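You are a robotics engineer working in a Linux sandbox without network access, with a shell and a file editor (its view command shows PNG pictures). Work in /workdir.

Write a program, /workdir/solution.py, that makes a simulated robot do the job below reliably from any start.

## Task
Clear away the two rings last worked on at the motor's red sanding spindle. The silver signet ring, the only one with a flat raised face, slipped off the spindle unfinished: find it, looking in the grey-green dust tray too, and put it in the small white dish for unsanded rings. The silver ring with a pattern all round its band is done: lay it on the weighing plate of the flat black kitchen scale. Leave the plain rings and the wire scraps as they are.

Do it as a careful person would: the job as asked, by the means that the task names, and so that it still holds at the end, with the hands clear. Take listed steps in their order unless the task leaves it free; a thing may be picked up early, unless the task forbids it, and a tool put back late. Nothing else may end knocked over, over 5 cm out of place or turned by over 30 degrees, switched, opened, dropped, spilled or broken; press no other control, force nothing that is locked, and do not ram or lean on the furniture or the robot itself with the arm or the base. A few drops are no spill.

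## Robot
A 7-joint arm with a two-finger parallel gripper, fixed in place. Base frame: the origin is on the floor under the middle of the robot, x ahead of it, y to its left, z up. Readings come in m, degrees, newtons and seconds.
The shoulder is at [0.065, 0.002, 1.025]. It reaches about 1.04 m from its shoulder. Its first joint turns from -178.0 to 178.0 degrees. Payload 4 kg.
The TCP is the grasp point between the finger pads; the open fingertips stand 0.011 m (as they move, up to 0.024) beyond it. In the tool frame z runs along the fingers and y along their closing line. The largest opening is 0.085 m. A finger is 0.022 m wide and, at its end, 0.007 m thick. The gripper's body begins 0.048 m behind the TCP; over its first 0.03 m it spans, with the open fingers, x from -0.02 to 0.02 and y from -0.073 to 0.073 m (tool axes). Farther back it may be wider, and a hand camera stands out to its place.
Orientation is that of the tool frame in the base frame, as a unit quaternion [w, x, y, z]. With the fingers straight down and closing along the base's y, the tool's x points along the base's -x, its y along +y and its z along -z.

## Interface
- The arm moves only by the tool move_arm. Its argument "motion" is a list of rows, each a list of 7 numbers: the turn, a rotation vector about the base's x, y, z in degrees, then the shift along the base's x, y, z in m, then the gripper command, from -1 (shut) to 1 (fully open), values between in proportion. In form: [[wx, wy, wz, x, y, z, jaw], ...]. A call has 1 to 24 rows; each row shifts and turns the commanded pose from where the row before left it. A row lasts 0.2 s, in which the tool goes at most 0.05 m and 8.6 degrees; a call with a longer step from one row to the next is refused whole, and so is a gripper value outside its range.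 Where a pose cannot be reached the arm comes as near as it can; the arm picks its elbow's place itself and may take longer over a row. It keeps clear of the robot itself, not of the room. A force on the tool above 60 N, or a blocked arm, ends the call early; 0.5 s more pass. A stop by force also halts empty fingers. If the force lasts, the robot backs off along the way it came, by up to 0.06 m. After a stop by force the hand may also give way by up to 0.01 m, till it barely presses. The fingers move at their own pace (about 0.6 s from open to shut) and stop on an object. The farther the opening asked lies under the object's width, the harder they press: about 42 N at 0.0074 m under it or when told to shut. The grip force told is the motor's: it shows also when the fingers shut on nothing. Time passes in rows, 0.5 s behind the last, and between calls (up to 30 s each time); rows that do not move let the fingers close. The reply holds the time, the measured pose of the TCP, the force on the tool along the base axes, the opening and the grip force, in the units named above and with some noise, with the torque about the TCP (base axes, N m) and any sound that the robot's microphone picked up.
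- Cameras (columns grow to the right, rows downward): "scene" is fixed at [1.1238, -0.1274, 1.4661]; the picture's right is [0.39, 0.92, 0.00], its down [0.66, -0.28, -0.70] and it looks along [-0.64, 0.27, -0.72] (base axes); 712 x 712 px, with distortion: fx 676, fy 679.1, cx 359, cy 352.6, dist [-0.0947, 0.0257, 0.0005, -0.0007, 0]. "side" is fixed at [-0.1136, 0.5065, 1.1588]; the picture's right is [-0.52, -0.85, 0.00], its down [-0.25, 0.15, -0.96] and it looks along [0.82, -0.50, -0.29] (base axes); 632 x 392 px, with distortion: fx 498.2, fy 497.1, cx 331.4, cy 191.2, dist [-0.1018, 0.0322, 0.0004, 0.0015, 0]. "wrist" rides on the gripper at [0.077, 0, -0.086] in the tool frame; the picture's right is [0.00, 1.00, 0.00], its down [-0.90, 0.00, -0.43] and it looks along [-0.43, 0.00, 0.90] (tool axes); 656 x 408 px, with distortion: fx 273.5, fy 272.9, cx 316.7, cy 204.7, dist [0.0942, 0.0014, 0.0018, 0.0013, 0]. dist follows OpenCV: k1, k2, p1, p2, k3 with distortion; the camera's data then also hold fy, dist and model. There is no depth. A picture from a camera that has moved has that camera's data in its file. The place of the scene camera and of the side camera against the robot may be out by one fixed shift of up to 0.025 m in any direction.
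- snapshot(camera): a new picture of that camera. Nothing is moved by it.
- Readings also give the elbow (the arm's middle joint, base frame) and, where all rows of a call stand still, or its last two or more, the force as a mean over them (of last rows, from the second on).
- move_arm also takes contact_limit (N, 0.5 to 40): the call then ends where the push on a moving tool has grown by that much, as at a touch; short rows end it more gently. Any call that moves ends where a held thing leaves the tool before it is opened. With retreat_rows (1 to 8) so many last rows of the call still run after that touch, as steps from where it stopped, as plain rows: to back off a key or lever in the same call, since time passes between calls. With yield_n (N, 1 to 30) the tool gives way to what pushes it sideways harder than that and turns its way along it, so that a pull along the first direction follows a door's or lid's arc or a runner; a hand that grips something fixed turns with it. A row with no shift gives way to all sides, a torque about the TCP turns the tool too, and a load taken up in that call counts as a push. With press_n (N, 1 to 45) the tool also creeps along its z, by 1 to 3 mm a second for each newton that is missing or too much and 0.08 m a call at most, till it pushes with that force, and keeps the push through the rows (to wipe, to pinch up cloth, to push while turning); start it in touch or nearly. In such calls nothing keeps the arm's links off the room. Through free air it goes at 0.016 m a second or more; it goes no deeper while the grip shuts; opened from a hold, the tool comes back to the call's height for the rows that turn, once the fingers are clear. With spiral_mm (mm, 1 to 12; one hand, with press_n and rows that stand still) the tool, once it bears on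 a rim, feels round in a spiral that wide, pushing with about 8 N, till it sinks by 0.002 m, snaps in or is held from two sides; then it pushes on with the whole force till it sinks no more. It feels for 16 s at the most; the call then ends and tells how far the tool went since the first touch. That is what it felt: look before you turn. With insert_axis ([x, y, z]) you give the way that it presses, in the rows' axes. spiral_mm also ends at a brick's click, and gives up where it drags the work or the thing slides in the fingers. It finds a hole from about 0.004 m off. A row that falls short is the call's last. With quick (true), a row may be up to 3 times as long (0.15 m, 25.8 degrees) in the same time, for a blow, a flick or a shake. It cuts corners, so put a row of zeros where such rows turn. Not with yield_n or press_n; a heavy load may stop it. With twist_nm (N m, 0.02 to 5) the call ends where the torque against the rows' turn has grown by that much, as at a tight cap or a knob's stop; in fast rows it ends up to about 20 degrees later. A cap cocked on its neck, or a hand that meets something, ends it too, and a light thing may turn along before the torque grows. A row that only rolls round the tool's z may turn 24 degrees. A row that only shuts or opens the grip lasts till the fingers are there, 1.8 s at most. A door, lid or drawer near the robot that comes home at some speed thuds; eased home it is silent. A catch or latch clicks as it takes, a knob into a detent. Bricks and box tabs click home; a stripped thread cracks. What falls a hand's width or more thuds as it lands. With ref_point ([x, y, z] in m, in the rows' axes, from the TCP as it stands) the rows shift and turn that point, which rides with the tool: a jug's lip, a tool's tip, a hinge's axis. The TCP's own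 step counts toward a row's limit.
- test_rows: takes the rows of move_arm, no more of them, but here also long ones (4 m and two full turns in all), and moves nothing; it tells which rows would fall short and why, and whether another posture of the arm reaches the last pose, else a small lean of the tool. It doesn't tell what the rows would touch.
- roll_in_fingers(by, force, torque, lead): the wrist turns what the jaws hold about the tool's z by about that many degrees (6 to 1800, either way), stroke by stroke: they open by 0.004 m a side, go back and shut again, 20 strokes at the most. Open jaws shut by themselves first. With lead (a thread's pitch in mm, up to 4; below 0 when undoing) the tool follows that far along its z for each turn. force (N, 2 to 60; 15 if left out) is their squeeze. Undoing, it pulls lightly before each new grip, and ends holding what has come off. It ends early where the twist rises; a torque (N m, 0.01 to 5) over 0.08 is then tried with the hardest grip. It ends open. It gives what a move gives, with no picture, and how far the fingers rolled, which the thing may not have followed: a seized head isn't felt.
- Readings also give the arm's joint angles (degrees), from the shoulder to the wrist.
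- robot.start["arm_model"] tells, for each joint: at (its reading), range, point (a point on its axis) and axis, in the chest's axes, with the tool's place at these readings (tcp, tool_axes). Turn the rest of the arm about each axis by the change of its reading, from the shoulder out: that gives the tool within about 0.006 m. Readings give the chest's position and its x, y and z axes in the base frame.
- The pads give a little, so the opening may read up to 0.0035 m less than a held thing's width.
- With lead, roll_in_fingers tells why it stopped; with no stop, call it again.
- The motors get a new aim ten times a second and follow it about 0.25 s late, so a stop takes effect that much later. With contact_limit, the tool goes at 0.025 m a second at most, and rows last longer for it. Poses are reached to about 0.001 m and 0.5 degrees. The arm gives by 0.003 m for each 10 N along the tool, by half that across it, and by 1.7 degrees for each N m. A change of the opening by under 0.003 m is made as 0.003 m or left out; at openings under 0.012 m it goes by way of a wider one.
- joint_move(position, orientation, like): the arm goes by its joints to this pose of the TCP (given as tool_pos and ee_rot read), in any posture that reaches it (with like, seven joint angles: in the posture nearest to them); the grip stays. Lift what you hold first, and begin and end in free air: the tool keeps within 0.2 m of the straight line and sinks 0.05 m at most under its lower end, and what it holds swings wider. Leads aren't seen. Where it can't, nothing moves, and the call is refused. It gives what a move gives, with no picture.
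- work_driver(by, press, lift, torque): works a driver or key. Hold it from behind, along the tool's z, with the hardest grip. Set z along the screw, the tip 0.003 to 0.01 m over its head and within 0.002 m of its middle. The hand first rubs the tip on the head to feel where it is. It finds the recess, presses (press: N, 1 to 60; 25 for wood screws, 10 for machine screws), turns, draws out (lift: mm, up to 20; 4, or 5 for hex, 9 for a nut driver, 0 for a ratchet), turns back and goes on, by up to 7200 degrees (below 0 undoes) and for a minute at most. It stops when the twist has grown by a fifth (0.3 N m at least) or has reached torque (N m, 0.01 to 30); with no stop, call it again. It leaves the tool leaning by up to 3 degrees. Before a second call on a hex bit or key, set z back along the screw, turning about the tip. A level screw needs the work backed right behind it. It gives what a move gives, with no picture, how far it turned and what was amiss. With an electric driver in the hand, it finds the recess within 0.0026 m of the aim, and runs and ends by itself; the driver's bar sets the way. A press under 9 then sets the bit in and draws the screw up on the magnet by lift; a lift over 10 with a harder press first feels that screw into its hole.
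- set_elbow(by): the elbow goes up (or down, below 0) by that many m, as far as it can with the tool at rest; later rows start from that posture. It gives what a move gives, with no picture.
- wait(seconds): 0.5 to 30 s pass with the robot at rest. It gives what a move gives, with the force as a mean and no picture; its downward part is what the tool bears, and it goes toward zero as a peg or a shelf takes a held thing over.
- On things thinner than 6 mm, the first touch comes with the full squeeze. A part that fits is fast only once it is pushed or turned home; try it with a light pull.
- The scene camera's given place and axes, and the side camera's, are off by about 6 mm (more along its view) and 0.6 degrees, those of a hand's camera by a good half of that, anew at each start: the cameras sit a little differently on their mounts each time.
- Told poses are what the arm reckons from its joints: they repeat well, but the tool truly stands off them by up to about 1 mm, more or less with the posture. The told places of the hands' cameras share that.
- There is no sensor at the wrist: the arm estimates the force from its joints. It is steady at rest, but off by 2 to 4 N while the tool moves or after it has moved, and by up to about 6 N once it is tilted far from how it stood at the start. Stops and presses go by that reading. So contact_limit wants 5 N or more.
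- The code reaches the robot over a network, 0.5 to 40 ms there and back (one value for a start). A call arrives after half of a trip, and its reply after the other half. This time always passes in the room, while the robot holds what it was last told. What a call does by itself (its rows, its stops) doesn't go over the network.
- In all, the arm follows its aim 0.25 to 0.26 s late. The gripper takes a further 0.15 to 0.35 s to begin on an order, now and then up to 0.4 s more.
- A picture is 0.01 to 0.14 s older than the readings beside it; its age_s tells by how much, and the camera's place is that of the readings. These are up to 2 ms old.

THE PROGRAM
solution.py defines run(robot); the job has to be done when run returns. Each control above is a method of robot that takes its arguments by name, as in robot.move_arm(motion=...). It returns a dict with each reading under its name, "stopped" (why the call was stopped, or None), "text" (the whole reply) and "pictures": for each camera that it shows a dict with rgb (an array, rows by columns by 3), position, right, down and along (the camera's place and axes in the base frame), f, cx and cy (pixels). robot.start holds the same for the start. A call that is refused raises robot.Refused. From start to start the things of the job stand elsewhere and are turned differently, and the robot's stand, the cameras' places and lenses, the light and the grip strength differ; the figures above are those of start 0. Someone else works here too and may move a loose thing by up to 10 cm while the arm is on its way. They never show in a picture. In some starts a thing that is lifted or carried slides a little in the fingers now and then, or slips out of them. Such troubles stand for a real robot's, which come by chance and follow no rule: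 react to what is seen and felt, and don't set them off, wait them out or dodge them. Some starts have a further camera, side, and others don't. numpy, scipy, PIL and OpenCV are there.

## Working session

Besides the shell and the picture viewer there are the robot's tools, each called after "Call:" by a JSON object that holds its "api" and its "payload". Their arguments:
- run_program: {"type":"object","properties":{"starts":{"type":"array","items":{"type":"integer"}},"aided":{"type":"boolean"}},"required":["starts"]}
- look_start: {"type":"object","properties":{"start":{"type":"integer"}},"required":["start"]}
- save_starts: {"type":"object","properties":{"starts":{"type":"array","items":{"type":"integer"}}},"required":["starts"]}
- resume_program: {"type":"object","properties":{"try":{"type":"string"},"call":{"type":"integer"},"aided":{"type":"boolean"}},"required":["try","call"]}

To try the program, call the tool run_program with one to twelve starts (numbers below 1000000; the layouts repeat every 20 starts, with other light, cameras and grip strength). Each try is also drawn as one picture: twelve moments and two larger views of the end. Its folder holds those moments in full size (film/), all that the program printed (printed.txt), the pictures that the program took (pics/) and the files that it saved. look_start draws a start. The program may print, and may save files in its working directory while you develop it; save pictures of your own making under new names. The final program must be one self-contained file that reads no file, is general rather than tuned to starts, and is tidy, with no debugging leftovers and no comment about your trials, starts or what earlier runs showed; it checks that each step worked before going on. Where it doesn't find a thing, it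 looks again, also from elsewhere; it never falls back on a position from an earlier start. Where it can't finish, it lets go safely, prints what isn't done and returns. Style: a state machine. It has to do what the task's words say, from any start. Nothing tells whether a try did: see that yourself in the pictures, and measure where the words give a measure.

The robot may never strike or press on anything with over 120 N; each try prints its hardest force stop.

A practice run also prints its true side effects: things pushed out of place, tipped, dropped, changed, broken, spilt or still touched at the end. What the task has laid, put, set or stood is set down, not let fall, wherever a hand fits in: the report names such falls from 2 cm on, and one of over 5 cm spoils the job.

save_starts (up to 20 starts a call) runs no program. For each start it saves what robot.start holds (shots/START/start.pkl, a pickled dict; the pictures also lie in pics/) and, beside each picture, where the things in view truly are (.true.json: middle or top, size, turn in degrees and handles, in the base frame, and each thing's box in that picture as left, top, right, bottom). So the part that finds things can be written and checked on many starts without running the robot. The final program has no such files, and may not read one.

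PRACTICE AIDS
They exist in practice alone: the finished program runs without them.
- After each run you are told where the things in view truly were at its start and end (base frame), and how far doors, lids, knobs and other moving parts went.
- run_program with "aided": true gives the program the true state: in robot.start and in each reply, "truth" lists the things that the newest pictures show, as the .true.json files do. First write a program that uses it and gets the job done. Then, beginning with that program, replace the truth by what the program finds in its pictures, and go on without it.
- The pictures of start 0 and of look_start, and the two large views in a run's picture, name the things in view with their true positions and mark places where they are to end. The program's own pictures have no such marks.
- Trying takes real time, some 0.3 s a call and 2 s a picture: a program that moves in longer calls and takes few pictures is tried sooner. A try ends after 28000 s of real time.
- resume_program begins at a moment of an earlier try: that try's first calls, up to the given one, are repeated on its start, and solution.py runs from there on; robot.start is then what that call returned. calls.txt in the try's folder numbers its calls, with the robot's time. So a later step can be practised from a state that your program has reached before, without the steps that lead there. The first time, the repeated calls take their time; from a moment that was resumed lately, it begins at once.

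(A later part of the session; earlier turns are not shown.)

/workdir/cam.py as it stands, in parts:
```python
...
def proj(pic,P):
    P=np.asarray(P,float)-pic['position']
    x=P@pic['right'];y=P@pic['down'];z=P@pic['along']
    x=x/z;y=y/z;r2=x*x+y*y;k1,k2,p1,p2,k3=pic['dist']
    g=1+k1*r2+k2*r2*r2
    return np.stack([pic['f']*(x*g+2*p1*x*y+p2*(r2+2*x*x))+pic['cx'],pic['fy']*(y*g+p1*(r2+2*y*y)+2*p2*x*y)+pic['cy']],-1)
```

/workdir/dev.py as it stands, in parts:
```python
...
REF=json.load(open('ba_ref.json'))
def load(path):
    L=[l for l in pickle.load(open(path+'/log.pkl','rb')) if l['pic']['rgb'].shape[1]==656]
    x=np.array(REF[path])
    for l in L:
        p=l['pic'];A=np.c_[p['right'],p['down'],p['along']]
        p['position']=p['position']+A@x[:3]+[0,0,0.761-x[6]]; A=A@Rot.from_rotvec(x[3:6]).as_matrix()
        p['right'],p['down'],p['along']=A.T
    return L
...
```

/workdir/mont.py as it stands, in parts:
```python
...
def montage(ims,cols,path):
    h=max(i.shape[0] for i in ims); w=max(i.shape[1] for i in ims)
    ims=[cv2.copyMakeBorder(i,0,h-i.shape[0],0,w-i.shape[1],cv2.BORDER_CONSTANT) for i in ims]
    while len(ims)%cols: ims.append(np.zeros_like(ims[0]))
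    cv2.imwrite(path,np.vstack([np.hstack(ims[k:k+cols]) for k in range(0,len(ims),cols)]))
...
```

```bash
cd /workdir && ls && cat base.py && cat exp4.py
```

```text
ba_ref.json
ba_ref.py
base.py
cam.py
dev.py
dump.py
exp1.py
exp2.py
exp3.py
exp4.py
mont.py
pics
ring1.py
runs
shots
solution.py
start0
v
import numpy as np, cv2, pickle, time
from scipy.spatial.transform import Rotation as Rot
DOWN=np.array([[1.,0,0],[0,-1,0],[0,0,-1]])
def q2R(q): return Rot.from_quat([q[1],q[2],q[3],q[0]]).as_matrix()
def R2q(R):
    q=Rot.from_matrix(R).as_quat(); return [float(q[3]),float(q[0]),float(q[1]),float(q[2])]
def ori(yaw,pitch=0):
    "yaw: side on which the camera stands; pitch>0 points the fingers towards that side"
    return Rot.from_euler('z',yaw,degrees=True).as_matrix()@Rot.from_euler('y',-pitch,degrees=True).as_matrix()@DOWN
CAM=np.array([0.077,0,-0.086]); ALONG=np.array([-0.43,0,0.903])
class Arm:
    def __init__(s,robot):
        s.r=robot; s.last=robot.start; s.sync(); s.jaw=1.; s.log=[]
    def sync(s):
        s.p=np.array(s.last['tool_pos']); s.R=q2R(s.last['ee_rot'])
    def rep(s,p,R):
        s.note("go",np.round(p,4),'err',np.round((np.array(s.last['tool_pos'])-p)*1000,1),'rot',np.round(np.degrees(Rot.from_matrix(R@q2R(s.last['ee_rot']).T).magnitude()),2),s.last['stopped'],s.last['time_s'],s.last['joint angles'],s.last['contact_force'],s.last['grip_width'],[v for k,v in s.last.items() if 'reach' in k])
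    def home(s,p,R):
        az=np.degrees(np.arctan2(p[1],p[0]))
        s.last=s.r.joint_move(position=[float(x) for x in p],orientation=R2q(R),like=[az,20,0,85,0,70,0])
        s.rep(p,R); s.sync()
    def go(s,p,R=None,jaw=None,step=0.045,hold=0,**kw):
        R=s.R if R is None else R
        if jaw is not None: s.jaw=jaw
        d=np.array(p)-s.p; w=Rot.from_matrix(R@s.R.T).as_rotvec(degrees=True)
        n=int(max(1,np.ceil(np.linalg.norm(d)/step),np.ceil(np.linalg.norm(w)/8.4)))
        rows=[[*(w/n),*(d/n),s.jaw]]*n+[[0,0,0,0,0,0,s.jaw]]*hold
        bad=False
        for i in range(0,len(rows),24):
            s.last=s.r.move_arm(motion=[[float(x) for x in r] for r in rows[i:i+24]],**kw)
            if s.last['stopped'] or any('reach' in k for k in s.last): bad=True; break
        s.p=np.array(p,float); s.R=R
        s.rep(p,R)
        if bad: s.sync()
        return s.last
    def look(s,target,dist,yaw,pitch,**kw):
        R=ori(yaw,pitch); c=np.array(target)-dist*(R@ALONG); return s.go(c-R@CAM,R,**kw)
    def snap(s,tag,cam='wrist'):
        r=s.r.snapshot(camera=cam)
        s.log.append(dict(tag=tag,pic=r['pictures'][cam],truth=r.get('truth'),state={k:v for k,v in s.last.items() if k not in('pictures','truth')}))
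        return r['pictures'][cam]
    def save(s): pickle.dump(s.log,open('log.pkl','wb'))
    def note(s,*a):
        with open('notes.txt','a') as f: print(*a,file=f)
def tipz(w): return np.interp(w,[0,0.023,0.034,0.042,0.059,0.085],[0.0243,0.0243,0.0234,0.0226,0.0195,0.011])
def boxes(w):
    t=tipz(w); h=w/2; B=[]
    for x,y0,y1,z in((0.011,h,h+0.0075,t),(0.0075,h,h+0.0145,t-0.006),(0.014,h,h+0.024,t-0.04),(0.014,h,h+0.034,t-0.046),(0.02,0,min(h+0.043,0.075),t-0.06),(0.02,0,0.072,t-0.08)):
        B+=[(-x,x,y0,y1,z),(-x,x,-y1,-y0,z)]
    B+=[(-0.056,0.04,-0.04,0.04,-0.086),(0.03,0.103,-0.018,0.018,-0.083),(0,0.082,-0.05,0.05,-0.138)]
    return np.array(B)
def clear(p,R,w,obs):
    q=(obs[:,:3]-p)@R; B=boxes(w)
    dx=np.maximum(np.maximum(B[:,0]-q[:,:1],q[:,:1]-B[:,1]),0); dy=np.maximum(np.maximum(B[:,2]-q[:,1:2],q[:,1:2]-B[:,3]),0); dz=np.maximum(q[:,2:3]-B[:,4],0)
    return (np.sqrt(dx*dx+dy*dy+dz*dz).min(1)-obs[:,3]).min()
def run(robot):
    a=Arm(robot); K={}; others={}
    def upd(tr):
        for t in tr or []:
            n=t['name']; c=t.get('centre',t.get('top'))
            if 'plain' in n: others[tuple(np.round(c,2))]=c
            if any(w in n for w in('signet','patterned','casting dish','scale pan','dust tray','mop','brush','dish for')):
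                if n in K and np.linalg.norm(np.array(K[n].get('centre',K[n].get('top')))-c)>0.004 and c[2]<0.80 and not getattr(a,'placing',0):
                    print('  t=%.1f'%a.last['time_s'],'tcp',np.round(a.p,2),n[6:24],K[n].get('centre'),'->',c,t.get('tilt'))
                K[n]=t
    def snap(tag):
        a.snap(tag); upd(a.log[-1]['truth'])
    def get(w): 
        t=[t for n,t in K.items() if w in n][0]; return np.array(t.get('centre',t.get('top')))
    upd(robot.start['truth']); o=get('scale pan')*[1,1,0]
    def obstacles():
        O=[[*(o+[-0.047,0.423+s,0.845]),0.003+0.075*s] for s in np.arange(0,0.18,0.004)]
        c=o+[0.021,0.49,0]; Rz=Rot.from_euler('z',3,degrees=True).as_matrix()
        for s in np.linspace(-1,1,40):
            for v in([s*0.1035,0.0815,0.803],[s*0.1035,-0.0815,0.803],[0.1035,s*0.0815,0.803],[-0.1035,s*0.0815,0.803]): O.append([*(c+Rz@v),0.002])
        O+=[[*c,0.0125] for c in others.values()]
        return np.array(O)
    def plan(p,w):
        O=obstacles(); ys=np.arange(-100,101,10); c=np.array([min(clear(p,ori(y),w,O),0.012)-abs(y)*1e-5 for y in ys]); return ys[c.argmax()],c.max()
    def cam(c,yaw,pitch):
        R=ori(yaw,pitch); return np.array(c)-R@CAM,R
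    a.home(*cam([0.60,0.36,1.2],0,20)); a.go(a.p,hold=1); snap('S0')
    a.go(*cam([0.62,0.14,1.2],0,20),hold=2); snap('S1')
    a.go(*cam([0.62,-0.08,1.2],0,20),hold=2); snap('S2')
    a.go(*cam([0.62,0.22,1.16],70,15),hold=2); snap('S3')
    for ring,goal,top in(('signet','casting dish',0.764),('patterned','scale pan',0.778)):
        for attempt in range(3):
            p=get(ring)
            for yaw in ((-70,0,50) if ring=='signet' else (-90,-20,50,130)):
                R=ori(yaw); a.go(np.array([p[0],p[1],0.90])-0.04*R[:,0]*(-1),R,jaw=1,hold=2); snap(ring+'_mid')
            for k in range(3):
                p=get(ring); zg=p[2]+0.0195; yaw,c=plan(np.array([p[0],p[1],zg]),0.038)
                a.go([p[0],p[1],0.90],ori(yaw),jaw=-0.1,hold=2); snap(ring+'_above')
                if np.linalg.norm(get(ring)-p)>0.003: continue
                a.go([p[0],p[1],0.82],hold=2); snap(ring+'_near')
                if np.linalg.norm(get(ring)-p)>0.003: a.go([p[0],p[1],0.90]); continue
                break
            a.go([p[0],p[1],zg],contact_limit=8); st0=a.last['stopped']
            a.go(a.p,jaw=-1,hold=2); snap(ring+'_shut'); w=a.last['grip_width']; f=a.last['grip_force']
            a.go([p[0],p[1],0.86]); snap(ring+'_lift'); w1=a.last['grip_width']
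            g=get(goal)
            a.go([g[0],g[1],0.86]); st=a.last['stopped']; snap(ring+'_over')
            print(ring,yaw,round(c,4),st0,'w',w,w1,a.last['grip_width'],st)
            if a.last['grip_width']<0.01 or st:
                a.go([a.p[0],a.p[1],1.0],ori(0,10),hold=2,jaw=1); snap('lost'); a.snap('lost','scene'); upd(a.log[-1]['truth']); continue
            g=get(goal); yaw,c=plan(np.array([g[0],g[1],top+0.026]),0.034); a.go([g[0],g[1],0.86],ori(yaw))
            a.go([g[0],g[1],top+0.04]); a.go([g[0],g[1],top+0.02],contact_limit=6); a.note('touch',a.last['tool_pos'],a.last['stopped'])
            a.go(a.p,jaw=-0.2,hold=2); a.placing=1
            a.go([g[0],g[1],0.90],hold=2,jaw=-0.2); snap(ring+'_done'); a.placing=0
            break
    a.go([0.6,0.0,1.0],ori(0,15),jaw=1,hold=2); snap('end')
    a.save()
```

```bash
cd /workdir && cat cam.py dev.py ba_ref.py ring1.py mont.py dump.py; ls runs runs/006_start8 shots/0 shots/0/pics
```

```text
import numpy as np,cv2
def proj(pic,P):
    P=np.asarray(P,float)-pic['position']
    x=P@pic['right'];y=P@pic['down'];z=P@pic['along']
    x=x/z;y=y/z;r2=x*x+y*y;k1,k2,p1,p2,k3=pic['dist']
    g=1+k1*r2+k2*r2*r2
    return np.stack([pic['f']*(x*g+2*p1*x*y+p2*(r2+2*x*x))+pic['cx'],pic['fy']*(y*g+p1*(r2+2*y*y)+2*p2*x*y)+pic['cy']],-1)
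import pickle,cv2,numpy as np,json,glob
from scipy.spatial.transform import Rotation as Rot
from cam import proj
from mont import montage
REF=json.load(open('ba_ref.json'))
def load(path):
    L=[l for l in pickle.load(open(path+'/log.pkl','rb')) if l['pic']['rgb'].shape[1]==656]
    x=np.array(REF[path])
    for l in L:
        p=l['pic'];A=np.c_[p['right'],p['down'],p['along']]
        p['position']=p['position']+A@x[:3]+[0,0,0.761-x[6]]; A=A@Rot.from_rotvec(x[3:6]).as_matrix()
        p['right'],p['down'],p['along']=A.T
    return L
def rect(p,x0,x1,y0,y1,res,z):
    X,Y=np.meshgrid(np.arange(x0,x1,res),np.arange(y0,y1,res),indexing='ij')
    P=np.dstack([X,Y,np.full_like(X,z)]); m=np.clip(proj(p,P),-1e4,1e4).astype('f4')
    d=(P-p['position'])@p['along']
    im=cv2.remap(p['rgb'],m[...,0],m[...,1],cv2.INTER_CUBIC)
    ok=(d>0.03)&(m[...,0]>2)&(m[...,0]<653)&(m[...,1]>3)&((m[...,1]<225)|((abs(m[...,0]-317)<80)&(m[...,1]<370)))
    return im,ok
import pickle,cv2,numpy as np,sys,glob,json
from scipy.optimize import least_squares
from scipy.spatial.transform import Rotation as Rot
from base import q2R
from cam import proj
def axes(p): return np.c_[p['right'],p['down'],p['along']]
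def rect(p,c,half,res,z):
    u=np.arange(-half,half,res); X,Y=np.meshgrid(c[0]+u,c[1]+u)
    P=np.dstack([X,Y,np.full_like(X,z)]); m=proj(p,P).astype('f4')
    d=(P-p['position'])@p['along']
    g=cv2.cvtColor(p['rgb'],cv2.COLOR_RGB2GRAY)
    im=cv2.remap(g,m[...,0],m[...,1],cv2.INTER_CUBIC)
    ok=(d>0.03)&(m[...,0]>4)&(m[...,0]<651)&(m[...,1]>4)&(m[...,1]<225)
    return im,ok,m
def run(path):
    L=[l for l in pickle.load(open(path+'/log.pkl','rb')) if l['pic']['rgb'].shape[1]==656 and l['pic']['position'][2]>0.9][:16]
    M=[]
    for l in L:
        R=q2R(l['state']['ee_rot']); M.append(np.r_[R.T@(l['pic']['position']-l['state']['tool_pos']),(R.T@axes(l['pic'])).ravel()])
    M=np.array(M)
    sift=cv2.SIFT_create(1500,contrastThreshold=0.02); F=[]
    for l in L:
        im,ok,m=rect(l['pic'],[0.55,0.2],0.4,0.001,0.762)
        k,d=sift.detectAndCompute(im,ok.astype('u1')); xy=np.array([q.pt for q in k],'f4')
        px=np.c_[cv2.remap(m[...,0],xy[:,:1],xy[:,1:],1),cv2.remap(m[...,1],xy[:,:1],xy[:,1:],1)]
        F.append((xy,d,px))
    I=[];J=[];A=[];B=[]
    for i in range(len(L)):
        for j in range(i):
            for a,b in cv2.BFMatcher().knnMatch(F[i][1],F[j][1],k=2):
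                if a.distance<0.7*b.distance and np.linalg.norm(F[i][0][a.queryIdx]-F[j][0][a.trainIdx])<25:
                    I.append(i);J.append(j);A.append(F[i][2][a.queryIdx]);B.append(F[j][2][a.trainIdx])
    I,J,A,B=map(np.array,(I,J,A,B)); p=L[0]['pic']
    Rs=np.array([axes(l['pic']) for l in L]);Cs=np.array([l['pic']['position'] for l in L])
    def res(x,full=False):
        K=np.array([[p['f']*(1+x[7]),0,p['cx']],[0,p['fy']*(1+x[7]),p['cy']],[0,0,1]]); D=p['dist']+[x[8],0,0,0,0]
        dR=Rot.from_rotvec(x[3:6]).as_matrix(); out=[]
        for idx,U in((I,A),(J,B)):
            n=cv2.undistortPoints(U[:,None].astype('f8'),K,D)[:,0]; n=np.c_[n,np.ones(len(n))]@dR.T
            d=np.einsum('nij,nj->ni',Rs[idx],n); c=Cs[idx]+Rs[idx]@x[:3]
            out.append(c+d*((x[6]-c[:,2])/d[:,2])[:,None])
        return ((out[0]-out[1])[:,:2]*1000).ravel()
    x0=np.zeros(9);x0[6]=0.761
    r=least_squares(lambda y:res(np.r_[y,0,0]),x0[:7],loss='cauchy',f_scale=0.5,x_scale=0.001); x=r.x
    r2=least_squares(res,np.r_[x,0,0],loss='cauchy',f_scale=0.5,x_scale=0.001)
    print(path[-7:],len(I),'mount',np.round(M[:,:3].mean(0)*1000,1),np.round(M[:,:3].std(0)*1000,2),'t',np.round(x[:3]*1000,1),'r',np.round(np.degrees(x[3:6]),2),'z %.4f'%x[6],'med %.2f'%np.median(abs(r.fun)),'| f %.4f k %.4f z %.4f'%(r2.x[7],r2.x[8],r2.x[6]))
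    return x
if __name__=='__main__':
    out={p:run(p).tolist() for p in sorted(glob.glob('runs/006*'))}
    json.dump(out,open('ba_ref.json','w'))
from dev import *
import time
from scipy import ndimage as ni
from scipy.optimize import minimize
def ridge(p,dist,s1=0.0005,s2=0.0014):
    g=np.log(cv2.cvtColor(p['rgb'],cv2.COLOR_RGB2GRAY).astype('f4')+12); k=p['f']/dist
    a=max(0.7,s1*k); b=max(1.7,s2*k)
    return np.tanh((cv2.GaussianBlur(g,(0,0),a)-cv2.GaussianBlur(g,(0,0),b))/0.08)
def samp(p,img,P):
    m=np.clip(proj(p,P),-1e4,1e4).astype('f4'); sh=m.shape[:-1]; m=m.reshape(-1,sh[-1],2)
    ok=(m[...,0]>2)&(m[...,0]<653)&(m[...,1]>3)&(m[...,1]<405)&((m[...,1]<225)|(abs(m[...,0]-317)<80))
    return (cv2.remap(img,m[...,0],m[...,1],cv2.INTER_LINEAR)*ok).reshape(sh),ok.reshape(sh)
def frame(n):
    a=np.cross(n,[0,1,0.01]) if abs(n[1])<0.9 else np.cross(n,[1,0,0]); a/=np.linalg.norm(a); return a,np.cross(n,a)
def circle(c,n,r,k=36):
    a,b=frame(n); t=np.arange(k)*2*np.pi/k
    return c+r*(np.cos(t)[:,None]*a+np.sin(t)[:,None]*b)
def normals():
    out=[np.array([0,0,1.])]
    for t in (13,26,39,52,65,78,90):
        k=int(round(360*np.sin(np.radians(t))/14)); 
        for a in np.arange(k//2 if t==90 else k)*2*np.pi/k:
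            s=np.sin(np.radians(t)); out.append(np.array([s*np.cos(a),s*np.sin(a),np.cos(np.radians(t))]))
    return out
def search(V,c,half):
    res=0.001; g=np.arange(-half-0.012,half+0.0121,res); zs=0.759+np.arange(48)*res
    Z,X,Y=np.meshgrid(zs,c[0]+g,c[1]+g,indexing='ij'); P=np.stack([X,Y,Z],-1)
    S=np.zeros(Z.shape,'f4');N=np.zeros(Z.shape,'f4'); R=[]
    for p in V:
        r=ridge(p,(c-p['position'])@p['along']); R.append(r); v,ok=samp(p,r,P); S+=v;N+=ok
    S/=np.sqrt(np.maximum(N,1)*len(V))
    n=len(g)-24; best=np.full((n,n),-1,'f4'); arg=np.zeros((n,n,3),int); NN=normals()
    for i,nm in enumerate(NN):
        for r in (9.7,10.9):
            off=np.round(circle(0,nm,r,32)).astype(int); h=off[:,2].max(); lo=h+2; hi=min(48-h,lo+22)
            acc=np.zeros((hi-lo,n,n),'f4')
            for a,b,z in off: acc+=S[lo+z:hi+z,12+a:12+a+n,12+b:12+b+n]
            m=acc.max(0)/32; up=m>best; best[up]=m[up]; arg[up]=np.c_[np.full(up.sum(),i),np.full(up.sum(),r*10),acc.argmax(0)[up]+lo]
    pk=np.argwhere(best==ni.maximum_filter(best,9)); pk=sorted(pk,key=lambda q:-best[tuple(q)])[:12]
    out=[]
    for q in pk:
        i,r,z=arg[tuple(q)]; c0=np.array([c[0]+g[12+q[0]],c[1]+g[12+q[1]],zs[z]]); a,b=frame(NN[i])
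        def un(x): 
            nm=NN[i]+a*x[3]/11+b*x[4]/11; return c0+x[:3]/1000,nm/np.linalg.norm(nm),(r/10+x[5])/1000
        def f(x):
            P=circle(*un(x),48)[None]; vs=[samp(p,im,P) for p,im in zip(V,R)]
            return -np.mean(sum(v for v,o in vs)/np.sqrt(np.maximum(sum(o for v,o in vs),1)*len(V)))+max(0,abs(r/10+x[5]-10.4)-1.2)
        o=minimize(f,np.zeros(6),method='Nelder-Mead',options=dict(initial_simplex=np.vstack([np.zeros(6),0.6*np.eye(6)]),xatol=0.05,fatol=1e-3))
        out.append((-o.fun,best[tuple(q)],*un(o.x)))
    return sorted(out,key=lambda o:-o[0])
if __name__=='__main__':
  for path in sorted(REF)[::2]:
    L=load(path)
    for tag,name in(('patterned_mid','patterned'),('signet_mid','signet')):
        V=[l for l in L if l['tag']==tag][:4 if name=='patterned' else 3]; T={tuple(t['centre']):t for l in V for t in l['truth'] if 'ring' in t['name'] and 'dish' not in t['name']}
        c=np.array([t for t in T.values() if name in t['name']][0]['centre']); t0=time.time()
        out=search([l['pic'] for l in V],c,0.07); print(path,tag,round(time.time()-t0,1))
        for s,s0,cc,n,r in out[:7 if name=='patterned' else 2]:
            t=min(T.values(),key=lambda t:np.linalg.norm(t['centre']-cc))
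            print('   %.2f %.2f'%(s,s0),np.round((cc-t['centre'])*1000,1),'z %.1f tilt %.0f r %.1f'%(cc[2]*1000-761,np.degrees(np.arccos(abs(n[2]))),r*1000),t['name'][:30],t['tilt'])
import sys,pickle,cv2,numpy as np
def montage(ims,cols,path):
    h=max(i.shape[0] for i in ims); w=max(i.shape[1] for i in ims)
    ims=[cv2.copyMakeBorder(i,0,h-i.shape[0],0,w-i.shape[1],cv2.BORDER_CONSTANT) for i in ims]
    while len(ims)%cols: ims.append(np.zeros_like(ims[0]))
    cv2.imwrite(path,np.vstack([np.hstack(ims[k:k+cols]) for k in range(0,len(ims),cols)]))
if __name__=='__main__':
    L=pickle.load(open(sys.argv[1]+'/log.pkl','rb'))
    ims=[l['pic']['rgb'][:,:,::-1].copy() for l in L if l['pic']['rgb'].shape[1]==656]
    montage(ims,3,'v/m.png')
import json,pickle,sys
import numpy as np
allt={}
for i in map(int,sys.argv[1:]):
    s=pickle.load(open(f'shots/{i}/start.pkl','rb'))
    th={}
    for c in s['pictures']:
        for t in json.load(open(f'shots/{i}/pics/000_{c}.true.json'))['things']:
            th[(t['name'],tuple(t.get('centre',t.get('top',[0]))))]=t
    sc=[t for t in th.values() if t['name']=='kitchen scale pan'][0]
    o=np.array(sc['top']); o[2]=0
    print('==',i,s['tool_pos'],'cam',s['pictures']['scene']['position'],len(s['pictures']),s['chest position'][2],'pan',sc['top'],sc['yaw'])
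    print('     ',[(t['name'][6:22],np.round(np.array(t['centre'])-o,3).tolist(),t['yaw'],t.get('tilt')) for t in th.values() if any(w in t['name'] for w in ['signet','patterned','casting dish'])])
    for t in th.values():
        if 'centre' in t and not any(w in t['name'] for w in ['patterned','casting dish']):
            k=(t['name'],tuple(np.round(np.array(t['centre'])-o+0.001,2)))
            allt.setdefault(k,[]).append((i,np.round(np.array(t['centre'])-o,3).tolist(),t.get('size'),t.get('tilt')))
for k,v in sorted(allt.items()):
    if len(v)>3 or k[1][1]>0.25: print(k[0],v[0],len(v))
runs:
002_start0
003_start0
003_start1
004_start2
004_start3
004_start4
004_start5
004_start6
004_start7
005_start4
006_start10
006_start13
006_start15
006_start17
006_start18
006_start19
006_start22
006_start41
006_start8
006_start9

runs/006_start8:
calls.txt
film
film.png
log.pkl
notes.txt
pics
printed.txt
solution.py

shots/0:
pics
start.pkl

shots/0/pics:
000_scene.json
000_scene.png
000_scene.true.json
000_side.json
000_side.png
000_side.true.json
000_wrist.json
000_wrist.png
000_wrist.true.json
```

View /workdir/start0/pics/000_scene.png

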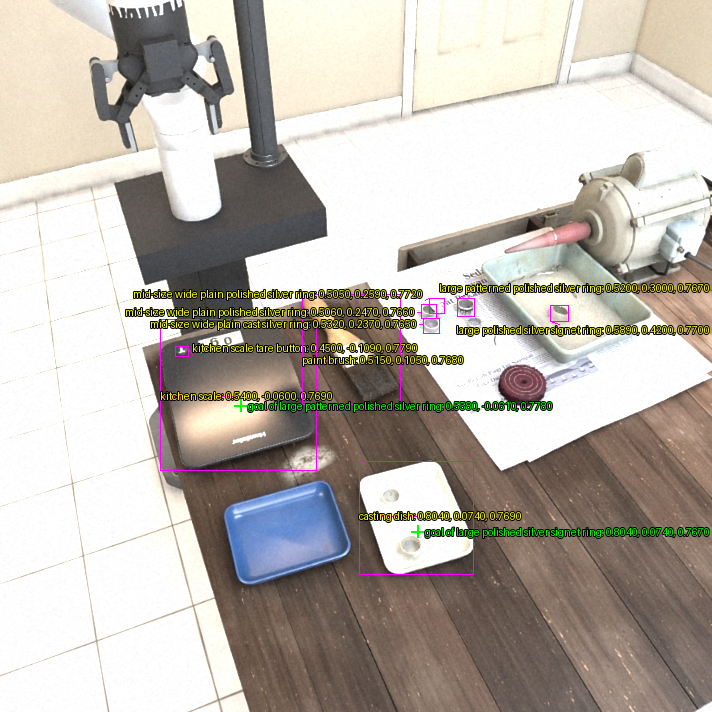

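```bash
cd /workdir && python3 -c "
import pickle,cv2
from mont import montage
L=pickle.load(open('runs/006_start9/log.pkl','rb'))
print([l['tag'] for l in L])
montage([l['pic']['rgb'][:,:,::-1].copy() for l in L[:12]],3,'v/m.png')
for t in L[0]['truth']+L[2]['truth']: print(t)
"
```

```text
['S0', 'S1', 'S2', 'S3', 'signet_mid', 'signet_mid', 'signet_mid', 'signet_above', 'signet_near', 'signet_shut', 'signet_lift', 'signet_over', 'signet_done', 'patterned_mid', 'patterned_mid', 'patterned_mid', 'patterned_mid', 'patterned_above', 'patterned_near', 'patterned_shut', 'patterned_lift', 'patterned_over', 'patterned_done', 'end']
{'name': 'large polished silver signet ring', 'centre': [0.489, 0.42, 0.77], 'size': [0.024, 0.023, 0.014], 'yaw': -90.0, 'tilt': 7, 'foot_top_z': [0.762, 0.779]}
{'name': 'casting dish', 'centre': [0.713, 0.096, 0.769], 'size': [0.125, 0.1, 0.018], 'yaw': -105.0, 'tilt': 0, 'foot_top_z': [0.76, 0.778]}
{'name': 'large patterned polished silver ring', 'centre': [0.393, 0.303, 0.767], 'size': [0.024, 0.024, 0.014], 'yaw': -44.0, 'tilt': 0, 'foot_top_z': [0.761, 0.774]}
{'name': 'kitchen scale pan', 'top': [0.458, -0.061, 0.778], 'size': [0.146, 0.14], 'yaw': -94.0}
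{'name': 'sanding spindle', 'centre': [0.411, 0.468, 0.845], 'moves': 'turns', 'axis': [0.0, -1.0, 0.0], 'pivot': [0.411, 0.547, 0.845], 'now': 0.0, 'shut_open': [0.0, 360.0]}
{'name': 'red polishing mop', 'centre': [0.585, 0.294, 0.769], 'size': [0.061, 0.061, 0.016], 'yaw': -90.0, 'tilt': 0, 'foot_top_z': [0.761, 0.777]}
{'name': 'dust tray', 'centre': [0.479, 0.429, 0.783], 'size': [0.163, 0.207, 0.045], 'yaw': -87.0, 'tilt': 0, 'foot_top_z': [0.761, 0.806]}
{'name': 'upper newspaper sheet', 'centre': [0.49, 0.368, 0.761], 'corners': [[0.687, 0.2, 0.764], [0.678, 0.545, 0.766], [0.294, 0.535, 0.761], [0.302, 0.191, 0.765]], 'top_z': 0.766, 'own_corners': [[0.294, 0.535, 0.761], [0.302, 0.191, 0.765], [0.687, 0.2, 0.764], [0.678, 0.545, 0.766]], 'lies_open': 1.0}
{'name': 'lower newspaper sheet', 'centre': [0.492, 0.39, 0.76], 'corners': [[0.689, 0.239, 0.761], [0.664, 0.568, 0.761], [0.295, 0.541, 0.76], [0.32, 0.212, 0.76]], 'top_z': 0.761, 'own_corners': [[0.295, 0.541, 0.76], [0.32, 0.212, 0.76], [0.689, 0.239, 0.761], [0.664, 0.568, 0.761]], 'lies_open': 1.0}
{'name': 'small narrow plain cast silver ring', 'centre': [0.453, 0.296, 0.765], 'size': [0.021, 0.021, 0.008], 'yaw': -90.0, 'tilt': 0, 'foot_top_z': [0.761, 0.769]}
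{'name': 'wire scrap', 'centre': [0.455, 0.478, 0.765], 'size': [0.023, 0.029, 0.002], 'yaw': -90.0, 'tilt': 0, 'foot_top_z': [0.764, 0.766]}
{'name': 'brown wire scrap', 'centre': [0.395, 0.407, 0.765], 'size': [0.033, 0.006, 0.002], 'yaw': -90.0, 'tilt': 0, 'foot_top_z': [0.764, 0.766]}
{'name': 'mid-size wide plain polished silver ring', 'centre': [0.405, 0.259, 0.772], 'size': [0.022, 0.022, 0.011], 'yaw': -167.0, 'tilt': 49, 'foot_top_z': [0.759, 0.786]}
{'name': 'mid-size wide plain cast silver ring', 'centre': [0.432, 0.237, 0.765], 'size': [0.023, 0.023, 0.01], 'yaw': -90.0, 'tilt': 0, 'foot_top_z': [0.761, 0.77]}
{'name': 'wire scrap', 'centre': [0.4, 0.448, 0.765], 'size': [0.042, 0.009, 0.002], 'yaw': -90.0, 'tilt': 0, 'foot_top_z': [0.764, 0.766]}
{'name': 'mid-size wide plain polished silver ring', 'centre': [0.406, 0.247, 0.766], 'size': [0.022, 0.022, 0.011], 'yaw': 147.0, 'tilt': 0, 'foot_top_z': [0.761, 0.772]}
{'name': 'large polished silver signet ring', 'centre': [0.489, 0.42, 0.77], 'size': [0.024, 0.023, 0.014], 'yaw': -90.0, 'tilt': 7, 'foot_top_z': [0.762, 0.779]}
{'name': 'casting dish', 'centre': [0.713, 0.096, 0.769], 'size': [0.125, 0.1, 0.018], 'yaw': -105.0, 'tilt': 0, 'foot_top_z': [0.76, 0.778]}
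{'name': 'large patterned polished silver ring', 'centre': [0.393, 0.303, 0.767], 'size': [0.024, 0.024, 0.014], 'yaw': -44.0, 'tilt': 0, 'foot_top_z': [0.761, 0.774]}
{'name': 'kitchen scale pan', 'top': [0.458, -0.061, 0.778], 'size': [0.146, 0.14], 'yaw': -94.0}
{'name': 'dish for sanded rings', 'centre': [0.665, -0.065, 0.769], 'size': [0.125, 0.1, 0.018], 'yaw': -95.0, 'tilt': 0, 'foot_top_z': [0.76, 0.778]}
{'name': 'kitchen scale', 'centre': [0.44, -0.06, 0.769], 'size': [0.17, 0.22, 0.018], 'yaw': -94.0, 'tilt': 0, 'foot_top_z': [0.76, 0.778]}
{'name': 'large wide plain cast silver ring', 'centre': [0.69, 0.069, 0.769], 'size': [0.023, 0.023, 0.01], 'yaw': -92.0, 'tilt': 0, 'foot_top_z': [0.764, 0.774]}
{'name': 'kitchen scale tare button', 'centre': [0.35, -0.109, 0.779], 'handles': [[0.35, -0.109, 0.781]], 'moves': 'slides', 'axis': [0.0, 0.0, -1.0], 'now': -0.0, 'shut_open': [0.0, 0.002]}
{'name': 'paint brush', 'centre': [0.415, 0.105, 0.768], 'size': [0.22, 0.051, 0.017], 'yaw': 6.0, 'tilt': 0, 'foot_top_z': [0.76, 0.777], 'handles': [[0.351, 0.098, 0.768]]}
{'name': 'small narrow plain cast silver ring', 'centre': [0.705, 0.132, 0.768], 'size': [0.021, 0.021, 0.008], 'yaw': 134.0, 'tilt': 0, 'foot_top_z': [0.764, 0.772]}
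```

View /workdir/v/m.png

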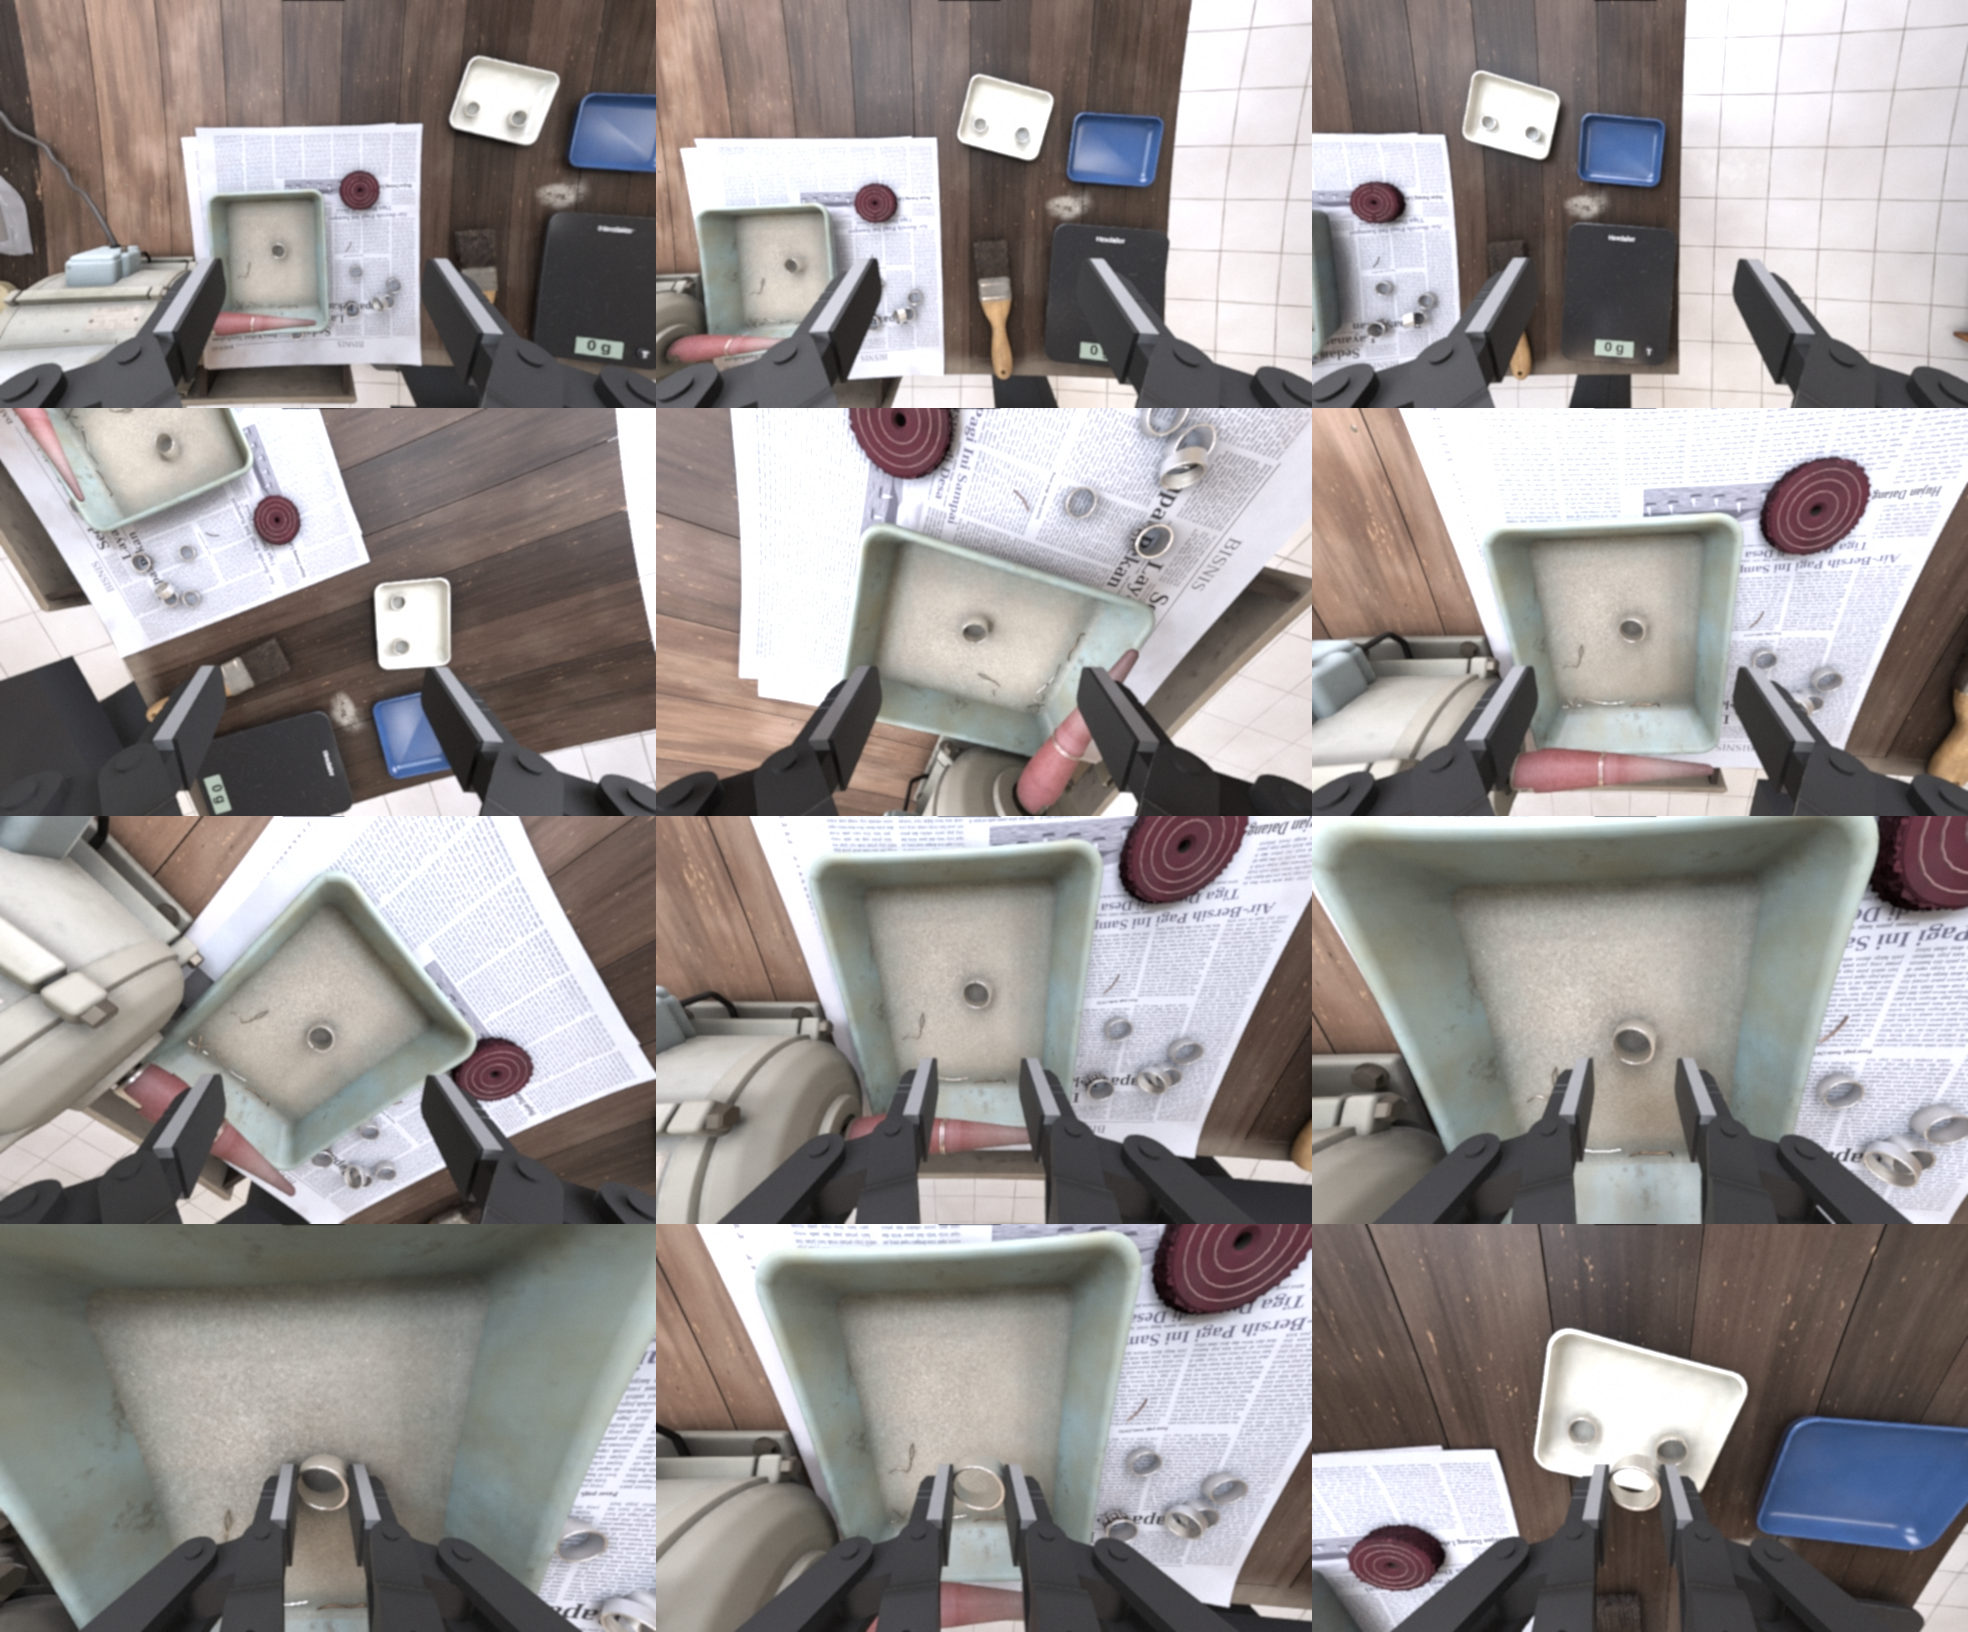

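```bash
cd /workdir && cat > crops.py <<'E'
from dev import *
ims=[]
for path in sorted(REF)[:6]:
    L=load(path)
    V=[l for l in L if l['tag'] in('patterned_mid','patterned_above','patterned_near')][:6]
    c=np.array([t for t in V[0]['truth'] if 'patterned' in t['name']][0]['centre'])
    for l in V:
        u=proj(l['pic'],c).astype(int); im=cv2.copyMakeBorder(l['pic']['rgb'],100,100,100,100,0)
        ims.append(cv2.resize(im[u[1]+100-50:u[1]+150,u[0]+50:u[0]+150,::-1],None,fx=3,fy=3,interpolation=cv2.INTER_CUBIC))
montage(ims,6,'v/m.png')
E
python3 crops.py
```

```text
(no output)
```

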